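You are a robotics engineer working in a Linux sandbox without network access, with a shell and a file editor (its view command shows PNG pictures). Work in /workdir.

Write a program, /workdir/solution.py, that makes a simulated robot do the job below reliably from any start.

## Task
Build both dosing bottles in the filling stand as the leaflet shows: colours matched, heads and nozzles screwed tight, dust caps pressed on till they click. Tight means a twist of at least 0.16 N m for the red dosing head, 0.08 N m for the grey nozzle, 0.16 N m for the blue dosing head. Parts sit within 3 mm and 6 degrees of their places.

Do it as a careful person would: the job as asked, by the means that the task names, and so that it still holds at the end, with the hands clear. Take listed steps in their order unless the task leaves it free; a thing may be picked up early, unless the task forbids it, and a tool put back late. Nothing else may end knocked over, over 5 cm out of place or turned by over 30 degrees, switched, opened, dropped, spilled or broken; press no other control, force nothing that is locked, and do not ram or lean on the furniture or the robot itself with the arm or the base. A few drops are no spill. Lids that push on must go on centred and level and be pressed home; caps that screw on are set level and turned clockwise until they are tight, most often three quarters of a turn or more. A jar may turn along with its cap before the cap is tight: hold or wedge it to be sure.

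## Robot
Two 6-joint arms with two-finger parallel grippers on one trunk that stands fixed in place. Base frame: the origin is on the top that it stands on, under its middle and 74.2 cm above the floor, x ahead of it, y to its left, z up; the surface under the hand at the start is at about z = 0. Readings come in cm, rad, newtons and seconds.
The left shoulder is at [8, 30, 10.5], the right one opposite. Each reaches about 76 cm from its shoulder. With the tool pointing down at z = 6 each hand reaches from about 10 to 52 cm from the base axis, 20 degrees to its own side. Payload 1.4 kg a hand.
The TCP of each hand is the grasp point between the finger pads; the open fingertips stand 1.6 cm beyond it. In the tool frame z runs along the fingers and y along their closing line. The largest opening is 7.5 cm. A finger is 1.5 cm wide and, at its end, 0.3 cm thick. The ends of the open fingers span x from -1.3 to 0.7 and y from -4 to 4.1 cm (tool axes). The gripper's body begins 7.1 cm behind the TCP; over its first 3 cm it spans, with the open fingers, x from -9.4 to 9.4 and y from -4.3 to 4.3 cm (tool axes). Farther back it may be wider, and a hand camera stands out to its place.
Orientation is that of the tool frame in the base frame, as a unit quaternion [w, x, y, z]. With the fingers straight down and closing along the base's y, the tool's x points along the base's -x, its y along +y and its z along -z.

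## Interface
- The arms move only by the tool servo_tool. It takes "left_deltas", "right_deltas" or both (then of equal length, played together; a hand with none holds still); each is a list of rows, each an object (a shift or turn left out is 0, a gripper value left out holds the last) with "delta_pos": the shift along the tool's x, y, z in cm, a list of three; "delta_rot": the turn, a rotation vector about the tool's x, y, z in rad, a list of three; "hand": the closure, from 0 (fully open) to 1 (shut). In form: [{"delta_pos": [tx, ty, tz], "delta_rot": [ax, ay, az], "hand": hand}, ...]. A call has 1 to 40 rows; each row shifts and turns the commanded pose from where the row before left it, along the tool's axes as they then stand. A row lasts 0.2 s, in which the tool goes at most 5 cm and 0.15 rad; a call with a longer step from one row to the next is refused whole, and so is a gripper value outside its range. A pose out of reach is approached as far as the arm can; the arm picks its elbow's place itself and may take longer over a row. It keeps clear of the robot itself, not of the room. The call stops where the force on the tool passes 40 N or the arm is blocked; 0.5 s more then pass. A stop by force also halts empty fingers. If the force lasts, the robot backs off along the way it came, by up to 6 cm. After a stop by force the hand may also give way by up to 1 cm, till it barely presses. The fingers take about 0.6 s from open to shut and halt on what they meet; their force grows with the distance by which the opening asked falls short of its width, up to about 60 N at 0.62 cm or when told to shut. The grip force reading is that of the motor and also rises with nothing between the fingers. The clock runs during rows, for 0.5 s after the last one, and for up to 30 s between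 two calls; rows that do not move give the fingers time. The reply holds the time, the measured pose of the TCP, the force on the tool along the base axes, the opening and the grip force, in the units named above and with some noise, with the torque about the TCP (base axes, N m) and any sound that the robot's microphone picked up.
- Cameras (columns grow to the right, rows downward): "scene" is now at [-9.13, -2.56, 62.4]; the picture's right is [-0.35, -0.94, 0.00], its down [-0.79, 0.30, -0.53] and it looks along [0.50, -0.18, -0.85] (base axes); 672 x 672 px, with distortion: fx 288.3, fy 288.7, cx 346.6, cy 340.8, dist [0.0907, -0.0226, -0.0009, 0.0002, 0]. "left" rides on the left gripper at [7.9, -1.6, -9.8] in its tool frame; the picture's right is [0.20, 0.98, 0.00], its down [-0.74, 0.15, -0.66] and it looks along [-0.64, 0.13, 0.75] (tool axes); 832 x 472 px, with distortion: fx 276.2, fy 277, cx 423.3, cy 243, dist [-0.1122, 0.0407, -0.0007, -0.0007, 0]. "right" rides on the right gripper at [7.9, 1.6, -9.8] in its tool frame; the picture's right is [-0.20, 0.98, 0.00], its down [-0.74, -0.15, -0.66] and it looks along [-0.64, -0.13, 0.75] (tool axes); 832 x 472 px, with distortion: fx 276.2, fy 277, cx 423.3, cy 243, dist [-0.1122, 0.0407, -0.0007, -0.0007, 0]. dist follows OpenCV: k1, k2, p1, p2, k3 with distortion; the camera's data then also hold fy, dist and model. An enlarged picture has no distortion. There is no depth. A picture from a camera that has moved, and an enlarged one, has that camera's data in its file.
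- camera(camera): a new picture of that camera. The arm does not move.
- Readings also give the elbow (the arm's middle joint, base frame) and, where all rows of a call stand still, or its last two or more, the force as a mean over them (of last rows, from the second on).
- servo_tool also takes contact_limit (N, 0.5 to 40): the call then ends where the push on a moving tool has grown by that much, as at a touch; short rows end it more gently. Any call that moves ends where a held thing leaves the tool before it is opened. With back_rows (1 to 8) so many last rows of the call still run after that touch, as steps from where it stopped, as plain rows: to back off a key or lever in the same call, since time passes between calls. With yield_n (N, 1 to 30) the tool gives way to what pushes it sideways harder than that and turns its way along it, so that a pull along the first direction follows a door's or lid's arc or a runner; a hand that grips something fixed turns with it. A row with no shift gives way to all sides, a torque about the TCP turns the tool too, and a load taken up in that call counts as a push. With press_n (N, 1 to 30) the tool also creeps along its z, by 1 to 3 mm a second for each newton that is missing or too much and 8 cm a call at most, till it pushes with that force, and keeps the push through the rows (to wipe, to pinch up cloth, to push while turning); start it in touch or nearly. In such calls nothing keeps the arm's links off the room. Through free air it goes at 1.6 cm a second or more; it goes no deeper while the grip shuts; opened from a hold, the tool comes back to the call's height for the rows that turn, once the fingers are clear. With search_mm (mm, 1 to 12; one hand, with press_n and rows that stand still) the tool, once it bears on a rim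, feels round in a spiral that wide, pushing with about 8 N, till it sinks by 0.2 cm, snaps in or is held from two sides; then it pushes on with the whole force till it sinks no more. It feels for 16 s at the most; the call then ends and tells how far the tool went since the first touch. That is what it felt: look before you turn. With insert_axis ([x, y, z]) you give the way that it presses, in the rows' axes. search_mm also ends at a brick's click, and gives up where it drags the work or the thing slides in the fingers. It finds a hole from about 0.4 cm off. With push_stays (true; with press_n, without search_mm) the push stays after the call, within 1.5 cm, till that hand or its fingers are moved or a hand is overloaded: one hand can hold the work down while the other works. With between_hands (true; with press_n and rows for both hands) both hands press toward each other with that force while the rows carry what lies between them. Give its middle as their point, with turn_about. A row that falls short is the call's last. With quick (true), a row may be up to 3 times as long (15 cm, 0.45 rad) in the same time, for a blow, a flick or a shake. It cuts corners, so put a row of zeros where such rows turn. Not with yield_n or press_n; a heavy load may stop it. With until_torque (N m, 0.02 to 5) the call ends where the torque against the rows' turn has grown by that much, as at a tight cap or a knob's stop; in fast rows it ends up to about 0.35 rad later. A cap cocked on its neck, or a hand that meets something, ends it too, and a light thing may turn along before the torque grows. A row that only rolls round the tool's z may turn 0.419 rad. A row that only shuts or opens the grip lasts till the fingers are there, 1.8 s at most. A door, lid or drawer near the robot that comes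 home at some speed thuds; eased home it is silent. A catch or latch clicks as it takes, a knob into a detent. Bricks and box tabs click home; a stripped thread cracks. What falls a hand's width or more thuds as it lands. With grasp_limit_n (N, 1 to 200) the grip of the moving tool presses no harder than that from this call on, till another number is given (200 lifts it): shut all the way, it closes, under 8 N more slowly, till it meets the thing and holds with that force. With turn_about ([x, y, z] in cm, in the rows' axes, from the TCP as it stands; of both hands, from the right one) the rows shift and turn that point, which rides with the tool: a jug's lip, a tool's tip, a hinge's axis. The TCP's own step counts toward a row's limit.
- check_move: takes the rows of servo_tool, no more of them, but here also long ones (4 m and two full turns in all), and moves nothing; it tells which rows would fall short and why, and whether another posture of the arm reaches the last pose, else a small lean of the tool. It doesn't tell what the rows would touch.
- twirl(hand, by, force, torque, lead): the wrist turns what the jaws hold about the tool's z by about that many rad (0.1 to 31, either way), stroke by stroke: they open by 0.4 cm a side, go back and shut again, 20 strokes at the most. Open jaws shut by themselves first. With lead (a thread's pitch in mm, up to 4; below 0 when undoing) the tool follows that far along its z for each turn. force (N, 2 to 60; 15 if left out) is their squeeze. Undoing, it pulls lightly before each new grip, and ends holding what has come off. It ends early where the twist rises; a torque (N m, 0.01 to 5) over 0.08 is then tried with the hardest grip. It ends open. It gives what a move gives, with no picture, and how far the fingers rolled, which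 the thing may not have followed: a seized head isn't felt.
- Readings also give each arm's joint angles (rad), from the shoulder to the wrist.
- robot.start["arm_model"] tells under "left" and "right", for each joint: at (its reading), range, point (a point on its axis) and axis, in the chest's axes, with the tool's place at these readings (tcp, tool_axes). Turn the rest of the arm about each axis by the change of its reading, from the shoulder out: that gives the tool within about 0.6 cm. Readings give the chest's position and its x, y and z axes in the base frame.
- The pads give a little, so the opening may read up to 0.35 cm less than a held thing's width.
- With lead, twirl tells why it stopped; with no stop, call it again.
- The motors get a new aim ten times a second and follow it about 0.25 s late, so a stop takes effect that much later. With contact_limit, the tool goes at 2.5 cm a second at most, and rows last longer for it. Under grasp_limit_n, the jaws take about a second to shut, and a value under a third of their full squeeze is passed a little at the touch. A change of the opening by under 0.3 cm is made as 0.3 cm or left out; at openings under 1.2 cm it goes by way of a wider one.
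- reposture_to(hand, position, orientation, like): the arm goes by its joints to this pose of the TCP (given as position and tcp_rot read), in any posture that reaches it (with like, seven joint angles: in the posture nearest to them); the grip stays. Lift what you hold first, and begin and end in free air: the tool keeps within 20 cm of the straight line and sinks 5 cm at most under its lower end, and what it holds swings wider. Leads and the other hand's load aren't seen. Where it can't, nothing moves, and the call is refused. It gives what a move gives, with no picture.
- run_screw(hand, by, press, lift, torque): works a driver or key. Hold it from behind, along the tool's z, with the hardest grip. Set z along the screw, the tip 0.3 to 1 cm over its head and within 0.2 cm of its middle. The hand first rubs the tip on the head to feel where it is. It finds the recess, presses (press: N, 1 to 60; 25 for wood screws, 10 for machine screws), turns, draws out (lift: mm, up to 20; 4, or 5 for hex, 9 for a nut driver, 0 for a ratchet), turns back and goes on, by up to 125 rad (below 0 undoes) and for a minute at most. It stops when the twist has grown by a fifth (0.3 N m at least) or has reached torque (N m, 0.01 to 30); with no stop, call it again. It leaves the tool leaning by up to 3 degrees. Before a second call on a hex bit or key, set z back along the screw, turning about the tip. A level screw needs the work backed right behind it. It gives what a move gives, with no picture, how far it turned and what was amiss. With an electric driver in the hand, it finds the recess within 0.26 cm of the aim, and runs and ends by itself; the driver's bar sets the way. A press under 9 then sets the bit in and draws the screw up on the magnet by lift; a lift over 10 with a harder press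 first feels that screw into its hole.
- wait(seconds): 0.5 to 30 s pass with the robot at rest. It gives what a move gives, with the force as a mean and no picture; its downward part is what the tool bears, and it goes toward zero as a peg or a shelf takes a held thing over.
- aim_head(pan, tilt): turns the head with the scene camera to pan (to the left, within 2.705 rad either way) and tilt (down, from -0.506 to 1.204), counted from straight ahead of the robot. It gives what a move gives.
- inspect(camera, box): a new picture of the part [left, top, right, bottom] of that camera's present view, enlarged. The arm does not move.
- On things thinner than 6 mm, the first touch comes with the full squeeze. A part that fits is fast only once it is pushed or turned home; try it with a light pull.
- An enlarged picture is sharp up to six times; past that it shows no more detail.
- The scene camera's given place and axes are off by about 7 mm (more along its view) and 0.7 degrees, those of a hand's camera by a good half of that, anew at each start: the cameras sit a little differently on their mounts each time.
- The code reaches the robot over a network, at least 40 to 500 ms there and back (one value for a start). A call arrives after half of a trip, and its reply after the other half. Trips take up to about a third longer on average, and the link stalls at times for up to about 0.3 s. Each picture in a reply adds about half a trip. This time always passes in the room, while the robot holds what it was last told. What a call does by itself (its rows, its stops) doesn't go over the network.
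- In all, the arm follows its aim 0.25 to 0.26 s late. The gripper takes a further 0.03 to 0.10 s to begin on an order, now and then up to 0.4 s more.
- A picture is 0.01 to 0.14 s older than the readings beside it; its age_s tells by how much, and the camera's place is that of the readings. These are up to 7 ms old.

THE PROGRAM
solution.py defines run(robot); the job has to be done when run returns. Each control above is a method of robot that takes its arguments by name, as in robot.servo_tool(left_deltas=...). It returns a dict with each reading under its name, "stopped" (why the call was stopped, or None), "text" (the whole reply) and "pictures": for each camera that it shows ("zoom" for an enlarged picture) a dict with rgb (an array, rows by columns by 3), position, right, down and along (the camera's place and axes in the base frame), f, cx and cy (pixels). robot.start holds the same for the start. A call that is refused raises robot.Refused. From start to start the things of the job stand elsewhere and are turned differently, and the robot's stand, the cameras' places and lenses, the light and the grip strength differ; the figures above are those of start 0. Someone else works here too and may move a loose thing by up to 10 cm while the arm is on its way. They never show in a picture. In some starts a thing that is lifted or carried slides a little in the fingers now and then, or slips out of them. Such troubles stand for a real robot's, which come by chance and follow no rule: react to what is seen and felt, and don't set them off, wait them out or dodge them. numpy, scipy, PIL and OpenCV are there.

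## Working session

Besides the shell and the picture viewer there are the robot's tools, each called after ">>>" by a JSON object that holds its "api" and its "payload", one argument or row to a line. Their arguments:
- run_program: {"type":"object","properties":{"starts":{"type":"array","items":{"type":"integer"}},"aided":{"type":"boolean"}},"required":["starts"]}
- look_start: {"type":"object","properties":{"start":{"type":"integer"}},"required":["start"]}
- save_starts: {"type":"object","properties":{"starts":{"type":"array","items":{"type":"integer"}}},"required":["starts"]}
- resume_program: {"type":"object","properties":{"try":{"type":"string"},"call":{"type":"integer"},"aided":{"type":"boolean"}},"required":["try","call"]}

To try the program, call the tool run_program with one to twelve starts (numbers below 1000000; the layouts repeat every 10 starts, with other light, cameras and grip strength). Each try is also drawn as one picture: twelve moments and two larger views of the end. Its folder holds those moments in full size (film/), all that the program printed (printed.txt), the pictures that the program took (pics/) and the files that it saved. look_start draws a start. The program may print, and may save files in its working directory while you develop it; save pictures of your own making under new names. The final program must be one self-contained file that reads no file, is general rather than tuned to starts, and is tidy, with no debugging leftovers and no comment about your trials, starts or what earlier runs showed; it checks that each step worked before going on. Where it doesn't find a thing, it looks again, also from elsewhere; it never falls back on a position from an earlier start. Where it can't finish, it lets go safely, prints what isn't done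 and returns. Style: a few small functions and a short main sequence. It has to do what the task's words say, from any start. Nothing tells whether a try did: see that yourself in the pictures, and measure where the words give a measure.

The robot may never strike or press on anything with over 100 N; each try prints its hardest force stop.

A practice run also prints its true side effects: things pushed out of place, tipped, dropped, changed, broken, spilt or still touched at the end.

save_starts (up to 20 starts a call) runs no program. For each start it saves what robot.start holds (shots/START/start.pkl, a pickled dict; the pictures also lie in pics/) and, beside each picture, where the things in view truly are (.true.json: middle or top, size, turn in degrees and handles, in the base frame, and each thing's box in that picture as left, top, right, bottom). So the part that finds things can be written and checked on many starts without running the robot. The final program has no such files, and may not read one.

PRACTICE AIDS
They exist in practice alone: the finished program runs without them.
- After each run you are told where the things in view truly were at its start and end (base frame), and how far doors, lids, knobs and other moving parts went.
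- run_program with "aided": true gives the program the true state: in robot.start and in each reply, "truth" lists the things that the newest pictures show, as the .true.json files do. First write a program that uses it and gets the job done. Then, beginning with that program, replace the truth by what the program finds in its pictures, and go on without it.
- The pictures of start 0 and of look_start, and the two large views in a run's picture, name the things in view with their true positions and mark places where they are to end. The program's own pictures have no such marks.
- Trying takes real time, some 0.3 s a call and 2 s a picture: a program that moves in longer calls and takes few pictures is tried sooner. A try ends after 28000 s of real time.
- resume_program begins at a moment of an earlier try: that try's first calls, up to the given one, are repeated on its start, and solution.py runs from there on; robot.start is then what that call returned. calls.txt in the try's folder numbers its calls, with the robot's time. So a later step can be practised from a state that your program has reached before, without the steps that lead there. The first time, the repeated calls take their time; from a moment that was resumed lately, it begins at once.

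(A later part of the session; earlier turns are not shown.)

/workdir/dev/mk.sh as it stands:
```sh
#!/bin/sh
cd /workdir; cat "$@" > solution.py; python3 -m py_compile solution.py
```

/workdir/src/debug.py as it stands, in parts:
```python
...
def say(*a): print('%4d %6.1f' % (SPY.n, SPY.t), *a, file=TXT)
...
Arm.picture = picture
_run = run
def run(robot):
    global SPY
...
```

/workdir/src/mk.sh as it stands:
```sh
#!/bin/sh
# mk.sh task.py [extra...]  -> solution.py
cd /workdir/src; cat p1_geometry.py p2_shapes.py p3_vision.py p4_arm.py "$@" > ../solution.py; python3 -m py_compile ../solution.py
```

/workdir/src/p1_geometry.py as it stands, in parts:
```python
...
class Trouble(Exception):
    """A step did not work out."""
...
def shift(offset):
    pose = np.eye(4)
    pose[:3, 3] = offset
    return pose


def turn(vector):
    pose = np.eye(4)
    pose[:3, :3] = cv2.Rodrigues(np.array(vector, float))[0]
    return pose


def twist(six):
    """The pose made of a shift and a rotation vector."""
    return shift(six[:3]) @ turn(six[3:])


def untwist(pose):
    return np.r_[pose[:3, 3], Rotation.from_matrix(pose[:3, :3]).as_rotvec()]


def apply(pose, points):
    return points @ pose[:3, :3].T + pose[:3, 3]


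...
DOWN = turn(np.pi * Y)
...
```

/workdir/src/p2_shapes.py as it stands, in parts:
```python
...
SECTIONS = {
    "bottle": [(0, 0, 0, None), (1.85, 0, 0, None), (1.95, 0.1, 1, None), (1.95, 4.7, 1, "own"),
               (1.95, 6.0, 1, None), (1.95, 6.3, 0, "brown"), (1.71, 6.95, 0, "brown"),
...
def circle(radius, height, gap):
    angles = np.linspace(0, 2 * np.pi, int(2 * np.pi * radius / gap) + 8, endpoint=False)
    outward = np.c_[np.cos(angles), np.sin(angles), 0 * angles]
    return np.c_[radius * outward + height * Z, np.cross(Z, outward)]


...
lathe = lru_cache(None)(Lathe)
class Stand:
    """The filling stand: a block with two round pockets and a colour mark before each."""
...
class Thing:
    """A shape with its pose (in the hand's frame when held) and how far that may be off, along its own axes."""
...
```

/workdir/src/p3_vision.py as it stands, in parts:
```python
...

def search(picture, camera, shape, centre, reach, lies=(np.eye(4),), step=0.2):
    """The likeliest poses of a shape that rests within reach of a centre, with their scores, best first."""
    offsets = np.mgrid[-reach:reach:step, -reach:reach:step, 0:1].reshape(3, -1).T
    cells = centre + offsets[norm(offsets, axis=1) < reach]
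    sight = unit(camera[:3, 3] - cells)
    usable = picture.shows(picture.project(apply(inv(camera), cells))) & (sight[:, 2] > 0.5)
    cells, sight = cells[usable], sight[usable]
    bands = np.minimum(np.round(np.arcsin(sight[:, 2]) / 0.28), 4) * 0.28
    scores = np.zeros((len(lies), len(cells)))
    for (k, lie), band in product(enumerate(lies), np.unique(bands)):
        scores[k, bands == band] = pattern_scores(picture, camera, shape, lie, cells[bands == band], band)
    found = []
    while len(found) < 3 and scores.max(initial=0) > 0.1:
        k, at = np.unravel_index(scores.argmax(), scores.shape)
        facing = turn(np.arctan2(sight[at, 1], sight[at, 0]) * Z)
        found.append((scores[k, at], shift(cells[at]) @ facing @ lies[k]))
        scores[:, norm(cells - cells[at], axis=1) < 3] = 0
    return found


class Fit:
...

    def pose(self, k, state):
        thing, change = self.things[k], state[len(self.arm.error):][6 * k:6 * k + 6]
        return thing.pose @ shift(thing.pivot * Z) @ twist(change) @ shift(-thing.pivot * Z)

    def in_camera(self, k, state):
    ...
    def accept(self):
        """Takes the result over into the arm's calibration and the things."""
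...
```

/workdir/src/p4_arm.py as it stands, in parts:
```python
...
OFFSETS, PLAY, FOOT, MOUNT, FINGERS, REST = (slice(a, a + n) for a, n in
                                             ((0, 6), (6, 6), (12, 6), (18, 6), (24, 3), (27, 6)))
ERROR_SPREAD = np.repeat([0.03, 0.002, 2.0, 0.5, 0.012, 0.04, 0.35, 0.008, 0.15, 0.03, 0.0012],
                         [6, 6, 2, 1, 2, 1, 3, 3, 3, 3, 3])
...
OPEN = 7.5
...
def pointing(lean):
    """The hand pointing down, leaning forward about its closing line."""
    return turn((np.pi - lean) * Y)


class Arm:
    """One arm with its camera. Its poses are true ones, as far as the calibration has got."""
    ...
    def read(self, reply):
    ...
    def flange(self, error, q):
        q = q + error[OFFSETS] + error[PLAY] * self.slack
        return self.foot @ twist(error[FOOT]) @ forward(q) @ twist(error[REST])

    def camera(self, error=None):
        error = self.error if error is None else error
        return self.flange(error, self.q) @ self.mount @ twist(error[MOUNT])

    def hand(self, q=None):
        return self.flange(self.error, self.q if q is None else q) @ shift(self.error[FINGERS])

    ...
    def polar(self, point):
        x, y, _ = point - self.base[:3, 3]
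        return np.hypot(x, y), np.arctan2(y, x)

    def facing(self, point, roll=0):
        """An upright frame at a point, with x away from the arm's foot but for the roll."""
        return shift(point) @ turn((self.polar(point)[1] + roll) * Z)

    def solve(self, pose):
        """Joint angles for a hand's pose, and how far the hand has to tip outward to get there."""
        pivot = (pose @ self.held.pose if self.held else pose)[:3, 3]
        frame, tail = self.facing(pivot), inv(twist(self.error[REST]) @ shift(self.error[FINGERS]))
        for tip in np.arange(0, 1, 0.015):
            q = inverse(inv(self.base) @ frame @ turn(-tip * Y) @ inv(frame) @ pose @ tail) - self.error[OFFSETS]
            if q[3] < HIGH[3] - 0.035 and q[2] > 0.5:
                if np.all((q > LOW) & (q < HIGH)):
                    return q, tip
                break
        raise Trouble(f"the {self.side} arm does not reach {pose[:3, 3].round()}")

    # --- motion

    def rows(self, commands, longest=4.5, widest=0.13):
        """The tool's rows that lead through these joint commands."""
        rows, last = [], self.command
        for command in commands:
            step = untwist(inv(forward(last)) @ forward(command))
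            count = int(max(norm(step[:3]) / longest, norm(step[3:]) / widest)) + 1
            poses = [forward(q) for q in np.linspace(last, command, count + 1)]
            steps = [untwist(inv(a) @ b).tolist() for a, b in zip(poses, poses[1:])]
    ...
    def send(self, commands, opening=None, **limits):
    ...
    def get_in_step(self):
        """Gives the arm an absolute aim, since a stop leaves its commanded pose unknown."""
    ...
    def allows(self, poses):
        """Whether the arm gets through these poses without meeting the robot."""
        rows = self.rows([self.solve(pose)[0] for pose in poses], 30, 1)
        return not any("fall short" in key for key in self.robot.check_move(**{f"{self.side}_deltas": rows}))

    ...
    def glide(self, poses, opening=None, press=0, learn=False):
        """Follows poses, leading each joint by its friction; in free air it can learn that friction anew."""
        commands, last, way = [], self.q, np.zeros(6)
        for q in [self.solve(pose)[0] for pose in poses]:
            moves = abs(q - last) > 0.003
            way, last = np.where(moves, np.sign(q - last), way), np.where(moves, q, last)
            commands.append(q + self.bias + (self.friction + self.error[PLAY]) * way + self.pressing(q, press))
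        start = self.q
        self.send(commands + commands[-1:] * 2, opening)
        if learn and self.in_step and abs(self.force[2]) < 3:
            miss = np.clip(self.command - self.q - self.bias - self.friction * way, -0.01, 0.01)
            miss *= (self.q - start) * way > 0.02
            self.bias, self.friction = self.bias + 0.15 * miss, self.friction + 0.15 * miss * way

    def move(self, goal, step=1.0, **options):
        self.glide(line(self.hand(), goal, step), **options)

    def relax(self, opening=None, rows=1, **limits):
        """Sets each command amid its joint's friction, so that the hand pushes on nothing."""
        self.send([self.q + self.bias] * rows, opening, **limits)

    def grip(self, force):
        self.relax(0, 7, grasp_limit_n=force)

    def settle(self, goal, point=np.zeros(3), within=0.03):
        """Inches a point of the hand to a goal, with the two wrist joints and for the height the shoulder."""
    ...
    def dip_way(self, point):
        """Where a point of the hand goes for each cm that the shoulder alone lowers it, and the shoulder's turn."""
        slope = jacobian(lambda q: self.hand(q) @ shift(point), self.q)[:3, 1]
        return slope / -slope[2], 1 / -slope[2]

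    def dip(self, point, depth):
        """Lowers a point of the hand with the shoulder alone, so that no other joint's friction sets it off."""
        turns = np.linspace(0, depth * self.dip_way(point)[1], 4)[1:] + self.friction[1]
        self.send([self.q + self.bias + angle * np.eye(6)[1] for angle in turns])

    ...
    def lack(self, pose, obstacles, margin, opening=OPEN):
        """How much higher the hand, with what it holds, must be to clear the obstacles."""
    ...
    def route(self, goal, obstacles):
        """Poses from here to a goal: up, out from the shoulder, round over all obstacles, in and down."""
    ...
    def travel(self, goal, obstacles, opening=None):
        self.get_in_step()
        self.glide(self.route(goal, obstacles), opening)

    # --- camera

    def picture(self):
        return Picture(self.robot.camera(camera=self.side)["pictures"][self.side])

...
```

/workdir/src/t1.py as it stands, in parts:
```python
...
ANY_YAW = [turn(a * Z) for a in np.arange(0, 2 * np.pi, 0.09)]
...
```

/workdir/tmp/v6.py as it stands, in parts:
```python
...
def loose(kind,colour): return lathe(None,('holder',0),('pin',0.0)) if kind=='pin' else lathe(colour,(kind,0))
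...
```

```bash
cd /workdir && python3 - <<'E'
s=open('src/p4_arm.py').read()
s=s.replace('''    def camera(self, error=None):
        error = self.error if error is None else error
        return self.flange(error, self.q) @ self.mount @ twist(error[MOUNT])
''','''    def camera(self, error=None, q=None):
        error = self.error if error is None else error
        return self.flange(error, self.q if q is None else q) @ self.mount @ twist(error[MOUNT])
''')
s=s.replace('''    # --- motion
''','''    def tips(self, pose):
        """How far the hand has to tip outward for a pose; infinite if that does not help."""
        try:
            return self.solve(pose)[1]
        except Trouble:
            return np.inf

    # --- motion
''')
s=s.replace('''        rows = self.rows([self.solve(pose)[0] for pose in poses], 30, 1)
''','''        if max(map(self.tips, poses)) == np.inf:
            return False
        self.get_in_step()
        rows = self.rows([self.solve(pose)[0] for pose in poses], 30, 1)
''')
s=s.replace('''        commands, last, way = [], self.q, np.zeros(6)
''','''        self.get_in_step()
        commands, last, way = [], self.q, np.zeros(6)
''')
s=s.replace('''        self.get_in_step()
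        self.glide(self.route(goal, obstacles), opening)
''','''        self.glide(self.route(goal, obstacles), opening)

    def over(self, pose, obstacles, margin=1.3):
        """The pose, raised as far as it takes to clear the obstacles."""
        return shift(max(self.lack(pose, obstacles, margin), 0) * Z) @ pose
''')
s=s.replace('''        self.send([self.q + self.bias] * rows, opening, **limits)
''','''        self.get_in_step()
        self.send([self.q + self.bias] * rows, opening, **limits)
''')
s=s.replace("[0.03, 0.002, 2.0, 0.5, 0.012, 0.04,","[0.035, 0.002, 2.0, 0.6, 0.012, 0.06,")
open('src/p4_arm.py','w').write(s)
E
cat > src/p5_bench.py <<'E'


# ---------------------------------------------------------------- finding things

# The parts in the leaflet's order. Heights in the stand at which a part's foot enters, comes to rest and
# is home; the height over its foot at which it is gripped, the squeeze, and the opening that results.
Part = namedtuple("Part", "enters rests home grip squeeze width")
PARTS = {
    "bottle": Part(2.8, 0.8, 0.8, 4.6, 55, 3.85),
    "guide": Part(10.0, 9.0, 9.0, 3.1, 30, 1.3),
    "pin": Part(11.2, 8.6, 8.6, 4.5, 25, 1.05),
    "head": Part(11.6, 9.4, 8.8, 2.2, 45, 3.49),
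    "collar": Part(12.7, 10.85, 10.85, 1.9, 25, 3.89),
    "nozzle": Part(14.2, 13.5, 13.0, 1.8, 40, 2.14),
    "cap": Part(12.7, 11.8, 11.7, 2.0, 40, 3.1),
}
TRAY = 0.4
UNSURVEYED = [(np.zeros(3), np.inf, 9.8)]


class Bench:
    """What is known of the stand, the loose parts and the two stacks in the stand's pockets."""

    def __init__(self, stand):
        self.stand = Thing(Stand(), stand)
        self.loose = {}
        self.built = {colour: [] for colour in Stand.POCKETS}

    def pocket(self, colour):
        return self.stand.pose @ shift(Stand.POCKETS[colour] * X)

    def stack(self, colour):
        shape = lathe(colour, *[(kind, PARTS[kind].home) for kind in self.built[colour]] or [("nothing", 0)])
        return Thing(shape, self.pocket(colour), (0.07, 0.07, 0.02, 0.008, 0.008, 0))

    def obstacles(self, but=(), stray=0):
        """All but the given things, with the loose ones widened by how far they may have been moved."""
        found = [(apply(self.stand.pose, x * X), 5, Stand.TOP) for x in (-6.5, 0, 6.5)]
        for colour in self.built:
            if colour not in but:
                found.append((self.stack(colour).place, 2, self.stack(colour).shape.height))
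        return found + [(thing.place, thing.shape.radius + stray, thing.place[2] + thing.shape.height)
                        for key, thing in self.loose.items() if key not in but]


def outward(arm, radius, angle, height, lean):
    """A pose over the table, in polar coordinates round the arm's foot."""
    return arm.base @ turn(angle * Z) @ shift([radius, 0, height]) @ pointing(lean)


def park(arm, obstacles):
    arm.travel(outward(arm, 20, 1.3 * np.sign(arm.foot[1, 3]), 18, 0.2), obstacles)


def view(arm, point, distance, lean, roll, obstacles):
    """A picture taken with the fingers aimed at a point; None if the arm cannot get there."""
    goal = arm.over(arm.facing(point, roll) @ pointing(lean) @ shift(-distance * Z), obstacles)
    if not arm.allows([shift(1.5 * Z) @ goal, goal]):
        return None
    arm.travel(shift(1.5 * Z) @ goal, obstacles, OPEN)
    arm.move(goal, learn=True)
    return arm.picture()


def sweep(arm):
    """Pictures of all the table before an arm, each with the joint angles at which it was taken."""
    views = []
    for angle in np.linspace(1.3, -1.3, 7) * np.sign(arm.foot[1, 3]):
        arm.travel(outward(arm, 15, angle, 17, 0.12), UNSURVEYED, OPEN)
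        views.append((arm.picture(), arm.q))
    return views


def find_stand(arm, views):
    """The stand's pose as the arm's readings have it, seen first in a sweep and then from right above."""
    def candidates(picture, camera, centre, reach):
        return search(picture, camera, Stand(), centre * [1, 1, 0], reach, ANY_YAW, 0.45)

    found = [hit for picture, q in views for hit in candidates(picture, arm.camera(q=q), arm.hand(q)[:3, 3], 32)]
    for _, pose in sorted(found, key=lambda hit: -hit[0])[:3]:
        for roll in (0, 0.9, -0.9):
            picture = view(arm, pose[:3, 3], 16, 0.1, roll, UNSURVEYED)
            for score, closer in candidates(picture, arm.camera(), pose[:3, 3], 6) if picture else ():
                if score > 0.35:
                    return closer
    return None


def calibrate(bench, arm, seen):
    """Learns an arm's errors from many views of the stand, which it has just seen at this pose."""
    arm.error[FOOT] = untwist(inv(arm.foot) @ bench.stand.pose @ inv(seen) @ arm.foot)
    arm.look_at([bench.stand], arm.picture())
    good = 0
    for aside, distance, lean, roll in ((0, 15, 0.15, 0), (-5, 13, 0, 0.9), (0, 13, 0, 1.6), (0, 15, 0.3, 1.2),
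                                        (0, 19, 0.45, 0), (0, 15, 0.3, -1.2), (0, 13, 0, -1.6), (5, 13, 0, -0.9),
                                        (13, 17, 0.1, 0), (-13, 17, 0.1, 0), (0, 13, -0.15, 0)):
        point = apply(arm.facing(bench.stand.place, roll), aside * Y)
        picture = view(arm, point, distance, lean, roll, UNSURVEYED)
        good += bool(picture and arm.look_at([bench.stand], picture))
    if good < 5:
        raise Trouble(f"the {arm.side} arm could not be calibrated")


def loose_shape(colour, kind):
    return lathe(colour, ("holder", 0), ("pin", 0)) if kind == "pin" else lathe(colour, (kind, 0))


def likeliest(shape, views, centre, reach, taken):
    """The place near a centre, off the places taken, at which the views agree best on a shape; or None."""
    found = [(score, pose[:3, 3]) for picture, camera in views
             for score, pose in search(picture, camera, shape, centre * [1, 1, 0] + TRAY * Z, reach)
             if all(norm((pose[:3, 3] - place)[:2]) > radius + 0.5 for place, radius, _ in taken)]
    if not found:
        return None
    scores, places = map(np.array, zip(*found))
    support = (norm(places[:, None] - places, axis=2) < 1.2) * scores ** 2
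    best = support[support.sum(1).argmax()]
    return best @ places / best.sum() if best.sum() > 0.07 else None


def survey(bench, arm, colour, centre):
    """Looks round a place, from several sides, for all loose parts of one colour's kit."""
    kinds = [kind for kind in ("bottle", "head", "cap", "guide", "collar", "nozzle", "pin")
             if kind not in bench.built[colour]]
    obstacles = bench.obstacles(stray=10) + ([] if bench.built[colour] else UNSURVEYED)
    views = []
    for out, aside, roll in ((0, 0, 0), (0, 0, 1.2), (0, 0, -1.2), (0, 0, 0), (-6, 7, 0), (-6, -7, 0),
                             (5, -9, 0.6), (5, 9, -0.6)):
        picture = view(arm, apply(arm.facing(centre), np.array([out, aside, 0])), 13, 0.1, roll, obstacles)
        if not picture:
            continue
        views.append((picture, arm.camera()))
        for kind in kinds:
            bench.loose.pop((colour, kind), None)
        for kind in kinds:
            shape = loose_shape(colour, kind)
            place = likeliest(shape, views, centre, 15 + 2 * len(views), bench.obstacles())
            if place is not None:
                bench.loose[colour, kind] = Thing(shape, shift(place))
        places = [thing.place for (own, _), thing in bench.loose.items() if own == colour]
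        centre = np.mean(places or [centre], axis=0)
        if len(views) >= 3 and len(places) == len(kinds):
            return
    raise Trouble(f"not all parts for the {colour} bottle were found")


def set_up(robot):
    """Finds the stand, calibrates the arm nearest to each pocket, and finds the parts."""
    arms, views, bench = [Arm(robot, side) for side in ("right", "left")], {}, None
    for arm in arms:
        arm.move(shift(2 * Z) @ arm.hand())
        park(arm, UNSURVEYED)
    workers = {}
    for arm in arms:
        if bench and arm not in workers.values():
            continue
        views = sweep(arm)
        seen = find_stand(arm, views)
        if seen is not None and not bench:
            bench = Bench(seen)
            workers = {colour: min(arms, key=lambda a: a.polar(bench.pocket(colour)[:3, 3])[0])
                       for colour in bench.built}
        if seen is not None and arm in workers.values():
            calibrate(bench, arm, seen)
            views = [(picture, arm.camera(q=q)) for picture, q in views]
            for colour in [colour for colour in workers if workers[colour] is arm]:
                places = [likeliest(lathe(colour, (kind, 0)), views, bench.stand.place, 45, bench.obstacles())
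                          for kind in ("head", "cap")]
                places = [place for place in places if place is not None]
                if places:
                    survey(bench, arm, colour, places[0])
        park(arm, UNSURVEYED)
    if not bench or len(bench.loose) < 2 * len(PARTS):
        raise Trouble("the stand or the parts were not found")
    return bench, workers
E
cat > src/p6_job.py <<'E'


# ---------------------------------------------------------------- handling the parts

ROLLS = sorted(np.arange(-1.5, 1.6, 0.25), key=abs)
FIRM, SLIPPED = (0.06, 0.02, 0.12, 0.006, 0.025, 0), (0.3, 0.03, 0.5, 0.01, 0.15, 0)


def girth(pose, radius, *heights):
    """Points round a pose's axis at some heights."""
    return apply(pose, np.vstack([circle(radius, height, 2)[:, :3] for height in heights]))


def clearance(kind):
    """The opening with which the fingers pass a part."""
    return min(PARTS[kind].width + 2.4, OPEN)


def choose_grip(bench, arm, colour, kind):
    """The lean and roll with which the hand gets at a loose part."""
    point = bench.loose[colour, kind].place + PARTS[kind].grip * Z
    others = bench.obstacles(but=[(colour, kind)])
    for margin, lean, roll in product((1.0, 0.4), (0.18, 0, 0.32, 0.45), ROLLS):
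        grasp = arm.facing(point, roll) @ pointing(lean)
        if arm.tips(grasp) == 0 and arm.lack(grasp, others, margin, clearance(kind)) <= 0:
            if arm.allows([shift(8 * Z) @ grasp, grasp]):
                return lean, roll
    raise Trouble(f"the hand cannot get at the {kind}")


def sight(bench, arm, colour, kind, reach):
    """Measures where a loose part is, if it is within reach of where it was last seen."""
    thing, wide = bench.loose[colour, kind], arm.picture()
    for score, pose in search(wide, arm.camera(), thing.shape, thing.place, reach, step=0.1)[:1]:
        seen = Thing(thing.shape, shift(pose[:3, 3]), (0.2, 0.2, 0.02, 0.005, 0.005, 0))
        zoom = arm.zoom(wide, girth(seen.pose, seen.shape.radius, 0, seen.shape.height))
        if score > 0.15 and arm.look_at([seen], wide, zoom):
            bench.loose[colour, kind] = seen
            return True
    return False


def pick(bench, arm, colour, kind):
    """Takes a loose part; if it is no longer where it was, looks for it anew."""
    part = PARTS[kind]
    lean, roll = choose_grip(bench, arm, colour, kind)

    def grasp():
        return arm.facing(bench.loose[colour, kind].place + part.grip * Z, roll) @ pointing(lean)

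    arm.travel(arm.over(grasp(), bench.obstacles(stray=3), 1.7), bench.obstacles(stray=10), clearance(kind))
    if not sight(bench, arm, colour, kind, 1.5):
        raise Trouble(f"the {kind} has been moved")
    arm.move(shift(max(arm.hand()[2, 3] - grasp()[2, 3] - 1, 2) * Z) @ grasp(), 0.6)
    arm.move(shift(0.5 * Z) @ grasp(), 0.6, learn=True)
    if not sight(bench, arm, colour, kind, 1.0):
        raise Trouble(f"the {kind} has been moved")
    arm.move(grasp(), 0.25)
    arm.settle(grasp()[:3, 3], within=0.05)
    arm.grip(part.squeeze)
    if abs(arm.opening - part.width) > 0.3:
        raise Trouble(f"the {kind} was missed")
    pose = inv(arm.hand()) @ arm.facing(bench.loose.pop((colour, kind)).place, roll)
    pose[1, 3] = 0
    arm.held = Thing(lathe(colour, (kind, 0)), pose, held=True, pivot=part.grip)
    arm.move(shift(2 * Z) @ arm.hand(), 0.5)


def look_at_stack(bench, arm, colour, kind):
    """Measures how the part lies in the hand and where the stack is; gives the stack's pose."""
    if abs(arm.opening - PARTS[kind].width) > 0.4:
        raise Trouble(f"the {kind} has slipped out")
    stack, wide, held = bench.stack(colour), arm.picture(), arm.held
    region = girth(arm.hand() @ held.pose, held.shape.radius, 0, held.shape.height)
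    zoom = arm.zoom(wide, np.vstack([region, girth(stack.pose, 2, PARTS[kind].enters - 1.5)]))
    things = [held, bench.stand] + [stack] * bool(bench.built[colour])
    held.spread = SLIPPED
    fit = arm.fit(things, wide, zoom)
    if norm(fit.change(0) / np.add(FIRM, 1e-3)) < 4:
        held.spread = FIRM
        fit = arm.fit(things, wide, zoom)
    if min(fit.matches[::2]) < 0.3:
        raise Trouble(f"the {kind} or its place cannot be made out")
    fit.accept()
    return stack.pose


def insert(bench, arm, colour, kind):
    """Carries the held part over its stack and lowers it till it rests."""
    part, axis = PARTS[kind], bench.pocket(colour)

    def holding(height, roll):
        return arm.facing(apply(axis, height * Z), roll) @ inv(arm.held.pose)

    def fits(roll):
        return (arm.lack(holding(part.rests, roll), bench.obstacles(but=[colour])[3:], 0.8) <= 0
                and arm.allows([holding(top, roll), holding(part.rests, roll)]))

    top = max(bench.stack(colour).shape.height, Stand.TOP) + 1.3
    roll = next(filter(fits, sorted(ROLLS, key=lambda roll: arm.tips(holding(part.enters, roll)))), None)
    if roll is None:
        raise Trouble(f"the hand cannot bring the {kind} to its place")
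    arm.travel(holding(top + 0.5, roll), bench.obstacles(stray=10))
    for out in (0, 0.12, -0.12, 0.24, -0.24):
        arm.move(holding(top, roll), 0.5)
        axis = look_at_stack(bench, arm, colour, kind)
        arm.move(holding(top - 0.7, roll), 0.4)
        arm.move(holding(part.enters + 0.35, roll), 0.4, learn=True)
        axis = look_at_stack(bench, arm, colour, kind)
        foot = arm.held.place
        mouth = apply(axis, part.enters * Z) + out * arm.facing(axis[:3, 3], roll)[:3, 0]
        arm.settle(mouth - 0.3 * arm.dip_way(foot)[0], foot)
        arm.dip(foot, 0.8)
        if apply(arm.hand(), foot)[2] < part.enters - 0.25:
            arm.move(holding(part.rests - 0.25, roll), 0.3)
            if apply(arm.hand(), foot)[2] < part.rests + 0.3:
                return
    raise Trouble(f"the {kind} does not go into its place")


def let_go(arm, kind):
    arm.relax(rows=2)
    arm.relax(clearance(kind), 4)
    arm.held = None


def screw(bench, arm, colour, kind, torque):
    """Turns a part clockwise, stroke by stroke, till the twist is well over the torque asked for.

    The bottle turns along in its pocket unless it is pressed down, so the press grows with the twist.
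    """
    part, axis = PARTS[kind], bench.stack(colour).pose
    height, idle, press, tight = part.rests, None, 9, 0

    def gripping(height, rolls):
        return [arm.facing(apply(axis, (height + part.grip) * Z), roll) @ pointing(lean) for roll in rolls]

    for lean, span in ((0, 1.5), (0, 1.0), (0.12, 0.9), (0.25, 0.7)):
        poses = gripping(height, np.linspace(span, -span, 5))
        if max(map(arm.tips, poses)) == 0 and arm.allows(poses):
            break
    for _ in range(int(30 / span / 2)):
        arm.glide(gripping(height, np.arange(arm.roll(), span, 0.1)) + gripping(height, [span]))
        arm.settle(apply(axis, (height + part.grip) * Z), within=0.05)
        arm.grip(part.squeeze)
        start, twists = arm.hand()[2, 3], []
        for rolls in np.array_split(np.arange(span, -span, -0.08), int(span * 3)):
            arm.glide(gripping(arm.hand()[2, 3] - part.grip, rolls), press=press)
            twists.append(arm.moment[2])
            if idle is not None and twists[-1] - idle > 1.3 * torque:
                tight += 1
            elif idle is not None and twists[-1] - idle > 0.06:
                press = min(press + 4, 21)
            if tight == 2:
                break
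        idle = np.median(twists) if idle is None else idle
        height = max(height - 0.3 * (part.rests - part.home), part.home)
        let_go(arm, kind)
        if tight == 2:
            return
    raise Trouble(f"the {kind} does not get tight")


def press_on(arm):
    """Presses the held cap down till it clicks."""
    arm.heard = ""
    for force in range(8, 27, 3):
        arm.glide([arm.hand()] * 3, press=force)
        if arm.heard:
            return
    raise Trouble("the cap does not click")


def is_seated(bench, arm, colour, kind):
    """Raises the hand and checks in a picture that a part sits where it belongs."""
    stack, shape = bench.stack(colour), lathe(colour, (kind, 0))
    seat = stack.pose @ shift(PARTS[kind].home * Z)
    arm.move(arm.over(arm.hand(), [(stack.place, 2, max(seat[2, 3] + shape.height, stack.shape.height))], 0.6), 0.6)
    wide = arm.picture()
    zoom = arm.zoom(wide, girth(seat, 2, -1, shape.height))
    things = [Thing(shape, seat, (0.08, 0.08, 0.3, 0.03, 0.03, 0)), bench.stand] + [stack] * bool(bench.built[colour])
    fit = arm.fit(things, wide, zoom)
    change = fit.change(0)
    return fit.matches[0] > 0.3 and norm(change[:3]) < 0.3 and norm(change[3:]) < 0.1


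TORQUES = {"head": 0.16, "nozzle": 0.08}


def mount(bench, arm, colour, kind):
    """One step of the leaflet for one bottle."""
    pick(bench, arm, colour, kind)
    insert(bench, arm, colour, kind)
    if kind == "cap":
        press_on(arm)
    let_go(arm, kind)
    if kind in TORQUES:
        screw(bench, arm, colour, kind, TORQUES[kind])
    if not is_seated(bench, arm, colour, kind):
        say('NOT SEATED')
    bench.built[colour].append(kind)


def run(robot):
    bench, workers = set_up(robot)
    for kind, colour in product(PARTS, workers):
        mount(bench, workers[colour], colour, kind)
        if len(set(workers.values())) > 1:
            park(workers[colour], bench.obstacles(stray=10))
    park(workers[colour], bench.obstacles(stray=10))
E
python3 - <<'E'
s=open('/workdir/src/p4_arm.py').read()
s+='''
    def look_at(self, things, *pictures):
        """Fits things and, if the first of them matches the pictures, takes the result over."""
        fit = self.fit(things, *pictures)
        if fit.matches[0] > 0.35:
            fit.accept()
        return fit.matches[0] > 0.35
'''
s=s.replace('''    def solve(self, pose):''','''    def roll(self):
        """The hand's present roll, in the sense of `facing`."""
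        closing = (inv(self.facing(self.hand()[:3, 3])) @ self.hand())[:2, 1]
        return np.arctan2(-closing[0], closing[1])

    def solve(self, pose):''')
open('/workdir/src/p4_arm.py','w').write(s)
s=open('/workdir/src/p3_vision.py').read()
s=s.replace('''    def pose(self, k, state):
        thing, change = self.things[k], state[len(self.arm.error):][6 * k:6 * k + 6]
        return thing.pose @ shift(thing.pivot * Z) @ twist(change) @ shift(-thing.pivot * Z)
''','''    def change(self, k, state=None):
        return (self.state if state is None else state)[len(self.arm.error):][6 * k:6 * k + 6]

    def pose(self, k, state):
        thing = self.things[k]
        return thing.pose @ shift(thing.pivot * Z) @ twist(self.change(k, state)) @ shift(-thing.pivot * Z)
''')
s=s.replace('''def search(picture''','''ANY_YAW = [turn(angle * Z) for angle in np.arange(0, 2 * np.pi, 0.09)]


def search(picture''')
open('/workdir/src/p3_vision.py','w').write(s)
s=open('/workdir/src/p2_shapes.py').read()
s=s.replace('''    "bottle": [(0, 0''','''    "nothing": [(0, 0, 0, None)],
    "bottle": [(0, 0''')
open('/workdir/src/p2_shapes.py','w').write(s)
s=open('/workdir/src/debug.py').read()
s=s.replace("_run = run\n",'''def truth_near(point, within, frame=None):
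    if not SPY.last or frame is None: return ''
    st = [t for t in SPY.last if t['name'] == 'filling stand']
    if st: SPY.stand = shift([*st[0]['centre'][:2], 0]) @ turn(np.radians(st[0]['yaw']) * Z)
    if not hasattr(SPY, 'stand'): return ''
    to = frame @ inv(SPY.stand); out = []
    for t in SPY.last:
        c = apply(to, np.array(t['centre'], float))
        if norm((c - point)[:2]) < within and 'stand' not in t['name']: out.append('%s d%s z%s t%s y%s' % (t['name'].split()[-1], (c - point)[:2].round(2), t['foot_top_z'][0], t['tilt'], t['yaw']))
    return '; '.join(out)
def traced(owner, name, after=None):
    f = owner[name] if isinstance(owner, dict) else getattr(owner, name)
    def g(*a, **k):
        words = [x for x in a if isinstance(x, str)]
        if not after: say('>>', name, *words)
        try: r = f(*a, **k)
        except Trouble as e: say('!! TROUBLE in', name, e); raise
        if after: say('  ', name, after(r, *a, **k))
        return r
    if isinstance(owner, dict): owner[name] = g
    else: setattr(owner, name, g)
def state(a): return 'tcp %s F %s Mz %.2f open %.2f' % (a.hand()[:3, 3].round(2), np.array(a.force), a.moment[2], a.opening)
G = globals(); BENCH = []
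if 'Bench' in G:
    _binit = Bench.__init__
    def binit(s, st): _binit(s, st); BENCH.append(s)
    Bench.__init__ = binit
    def near(p, within=2): return truth_near(p, within, BENCH[0].stand.pose) if BENCH else ''
    for n in ('sweep', 'calibrate', 'pick', 'insert', 'screw', 'press_on', 'mount'): traced(G, n)
    traced(G, 'find_stand', lambda r, *a: None if r is None else untwist(r))
    traced(G, 'survey', lambda r, b, a, c, *x: ' '.join('%s %s' % (k[1], t.place[:2].round(1)) for k, t in b.loose.items() if k[0] == c))
    traced(G, 'choose_grip', lambda r, *a: np.array(r))
    traced(G, 'sight', lambda r, b, a, c, k, *x: '%s %s %s | %s' % (r, b.loose[c, k].place.round(2), state(a), near(b.loose[c, k].place)))
    traced(G, 'look_at_stack', lambda r, b, a, c, k: 'held %s foot-axis %s | %s' % (untwist(a.held.pose @ DOWN).round(3), (apply(a.hand(), a.held.place) - r[:3, 3]).round(2), near(r[:3, 3], 2.5)))
    traced(G, 'is_seated', lambda r, b, a, c, k: '%s | %s' % (r, near(b.pocket(c)[:3, 3], 2.5)))
    traced(Arm, 'settle', lambda r, a, goal, point=np.zeros(3), **k: 'miss %s' % (apply(a.hand(), point) - goal).round(2))
    traced(Arm, 'dip', lambda r, a, point, d: 'foot %s %s' % (apply(a.hand(), point).round(2), state(a)))
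    traced(Arm, 'grip', lambda r, a, f: state(a))
    traced(Arm, 'glide', lambda r, a, poses, *x, **k: '%s miss %s %s%s' % (k.get('press', ''), (a.hand() - poses[-1])[:3, 3].round(2), state(a), ' foot %.2f' % apply(a.hand(), a.held.place)[2] if a.held else ''))
_run = run
''')
open('/workdir/src/debug.py','w').write(s)
E
sh src/mk.sh p5_bench.py p6_job.py debug.py
```

```text
(no output)
```

>>> {"api": "run_program", "payload": {
  "starts": [23],
  "aided": true
}}

```text
start 23: the program crashed; ended at 358 s after 259 calls; force stops 0; side effects: dh bottle1 is still touched; picture: runs/030_start23/film.png
truly, at the start (base frame, cm): filling stand middle [21.6, -38.4, 1.4], turned -122.0 degrees; iron oxide bottle middle [21.0, -2.6, 5.0], turned -84.0 degrees; pin guide middle [15.6, -15.2, 1.5], turned -84.0 degrees; dosing pin middle [21.8, -8.6, 3.0], turned -84.0 degrees; hanger collar middle [14.5, -3.3, 0.8], turned -84.0 degrees; cobalt oxide bottle middle [19.0, -75.0, 5.0], turned -103.0 degrees; pin guide middle [15.2, -61.8, 1.5], turned -103.0 degrees; dosing pin middle [20.5, -69.2, 3.0], turned -103.0 degrees; hanger collar middle [12.6, -73.5, 0.8], turned -103.0 degrees; red dosing head middle [22.8, -20.6, 3.1], turned 96.0 degrees; grey nozzle middle [16.2, -21.2, 1.7], turned 96.0 degrees; red dust cap middle [15.0, -9.3, 2.5], turned 96.0 degrees; blue dosing head middle [23.0, -57.4, 3.1], turned 77.0 degrees; grey nozzle middle [16.5, -55.9, 1.7], turned 77.0 degrees; blue dust cap middle [13.9, -67.7, 2.5], turned 77.0 degrees; dosing bottle leaflet middle [44.6, -28.7, 13.3], turned -90.0 degrees
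truly, at the end (base frame, cm): filling stand middle [21.6, -38.4, 1.4], turned -122.0 degrees; iron oxide bottle middle [24.5, -33.7, 5.4], turned -155.0 degrees; pin guide middle [15.6, -15.2, 1.5], turned -84.0 degrees; dosing pin middle [21.8, -8.6, 3.0], turned -84.0 degrees; hanger collar middle [14.5, -3.3, 0.8], turned -84.0 degrees; cobalt oxide bottle middle [19.0, -43.5, 6.8], turned -74.0 degrees; pin guide middle [15.2, -61.8, 1.5], turned -103.0 degrees; hanger collar middle [12.6, -73.5, 0.8], turned -103.0 degrees; red dosing head middle [22.8, -20.6, 3.1], turned 96.0 degrees; grey nozzle middle [16.2, -21.2, 1.7], turned 96.0 degrees; red dust cap middle [15.0, -9.3, 2.5], turned 96.0 degrees; grey nozzle middle [16.5, -55.9, 1.7], turned 77.0 degrees; blue dust cap middle [13.9, -67.7, 2.5], turned 77.0 degrees; beige head tray middle [17.9, -65.5, 1.0], turned -103.0 degrees; dosing bottle leaflet middle [44.6, -28.7, 13.3], turned -90.0 degrees; grey head tray middle [18.7, -11.9, 1.0], turned -84.0 degrees
Traceback (most recent call last):
  File "solution.py", line 1216, in run
    try: _run(SPY)
         ~~~~^^^^^
  File "solution.py", line 1128, in run
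    mount(bench, workers[colour], colour, kind)
    ~~~~~^^^^^^^^^^^^^^^^^^^^^^^^^^^^^^^^^^^^^^
  File "solution.py", line 1188, in g
    try: r = f(*a, **k)
             ~^^^^^^^^^
  File "solution.py", line 1114, in mount
    insert(bench, arm, colour, kind)
    ~~~~~~^^^^^^^^^^^^^^^^^^^^^^^^^^
  File "solution.py", line 1188, in g
    try: r = f(*a, **k)
             ~^^^^^^^^^
  File "solution.py", line 1039, in insert
    raise Trouble(f"the {kind} does not go into its place")
<run_path>.Trouble: the bottle does not go into its place
```

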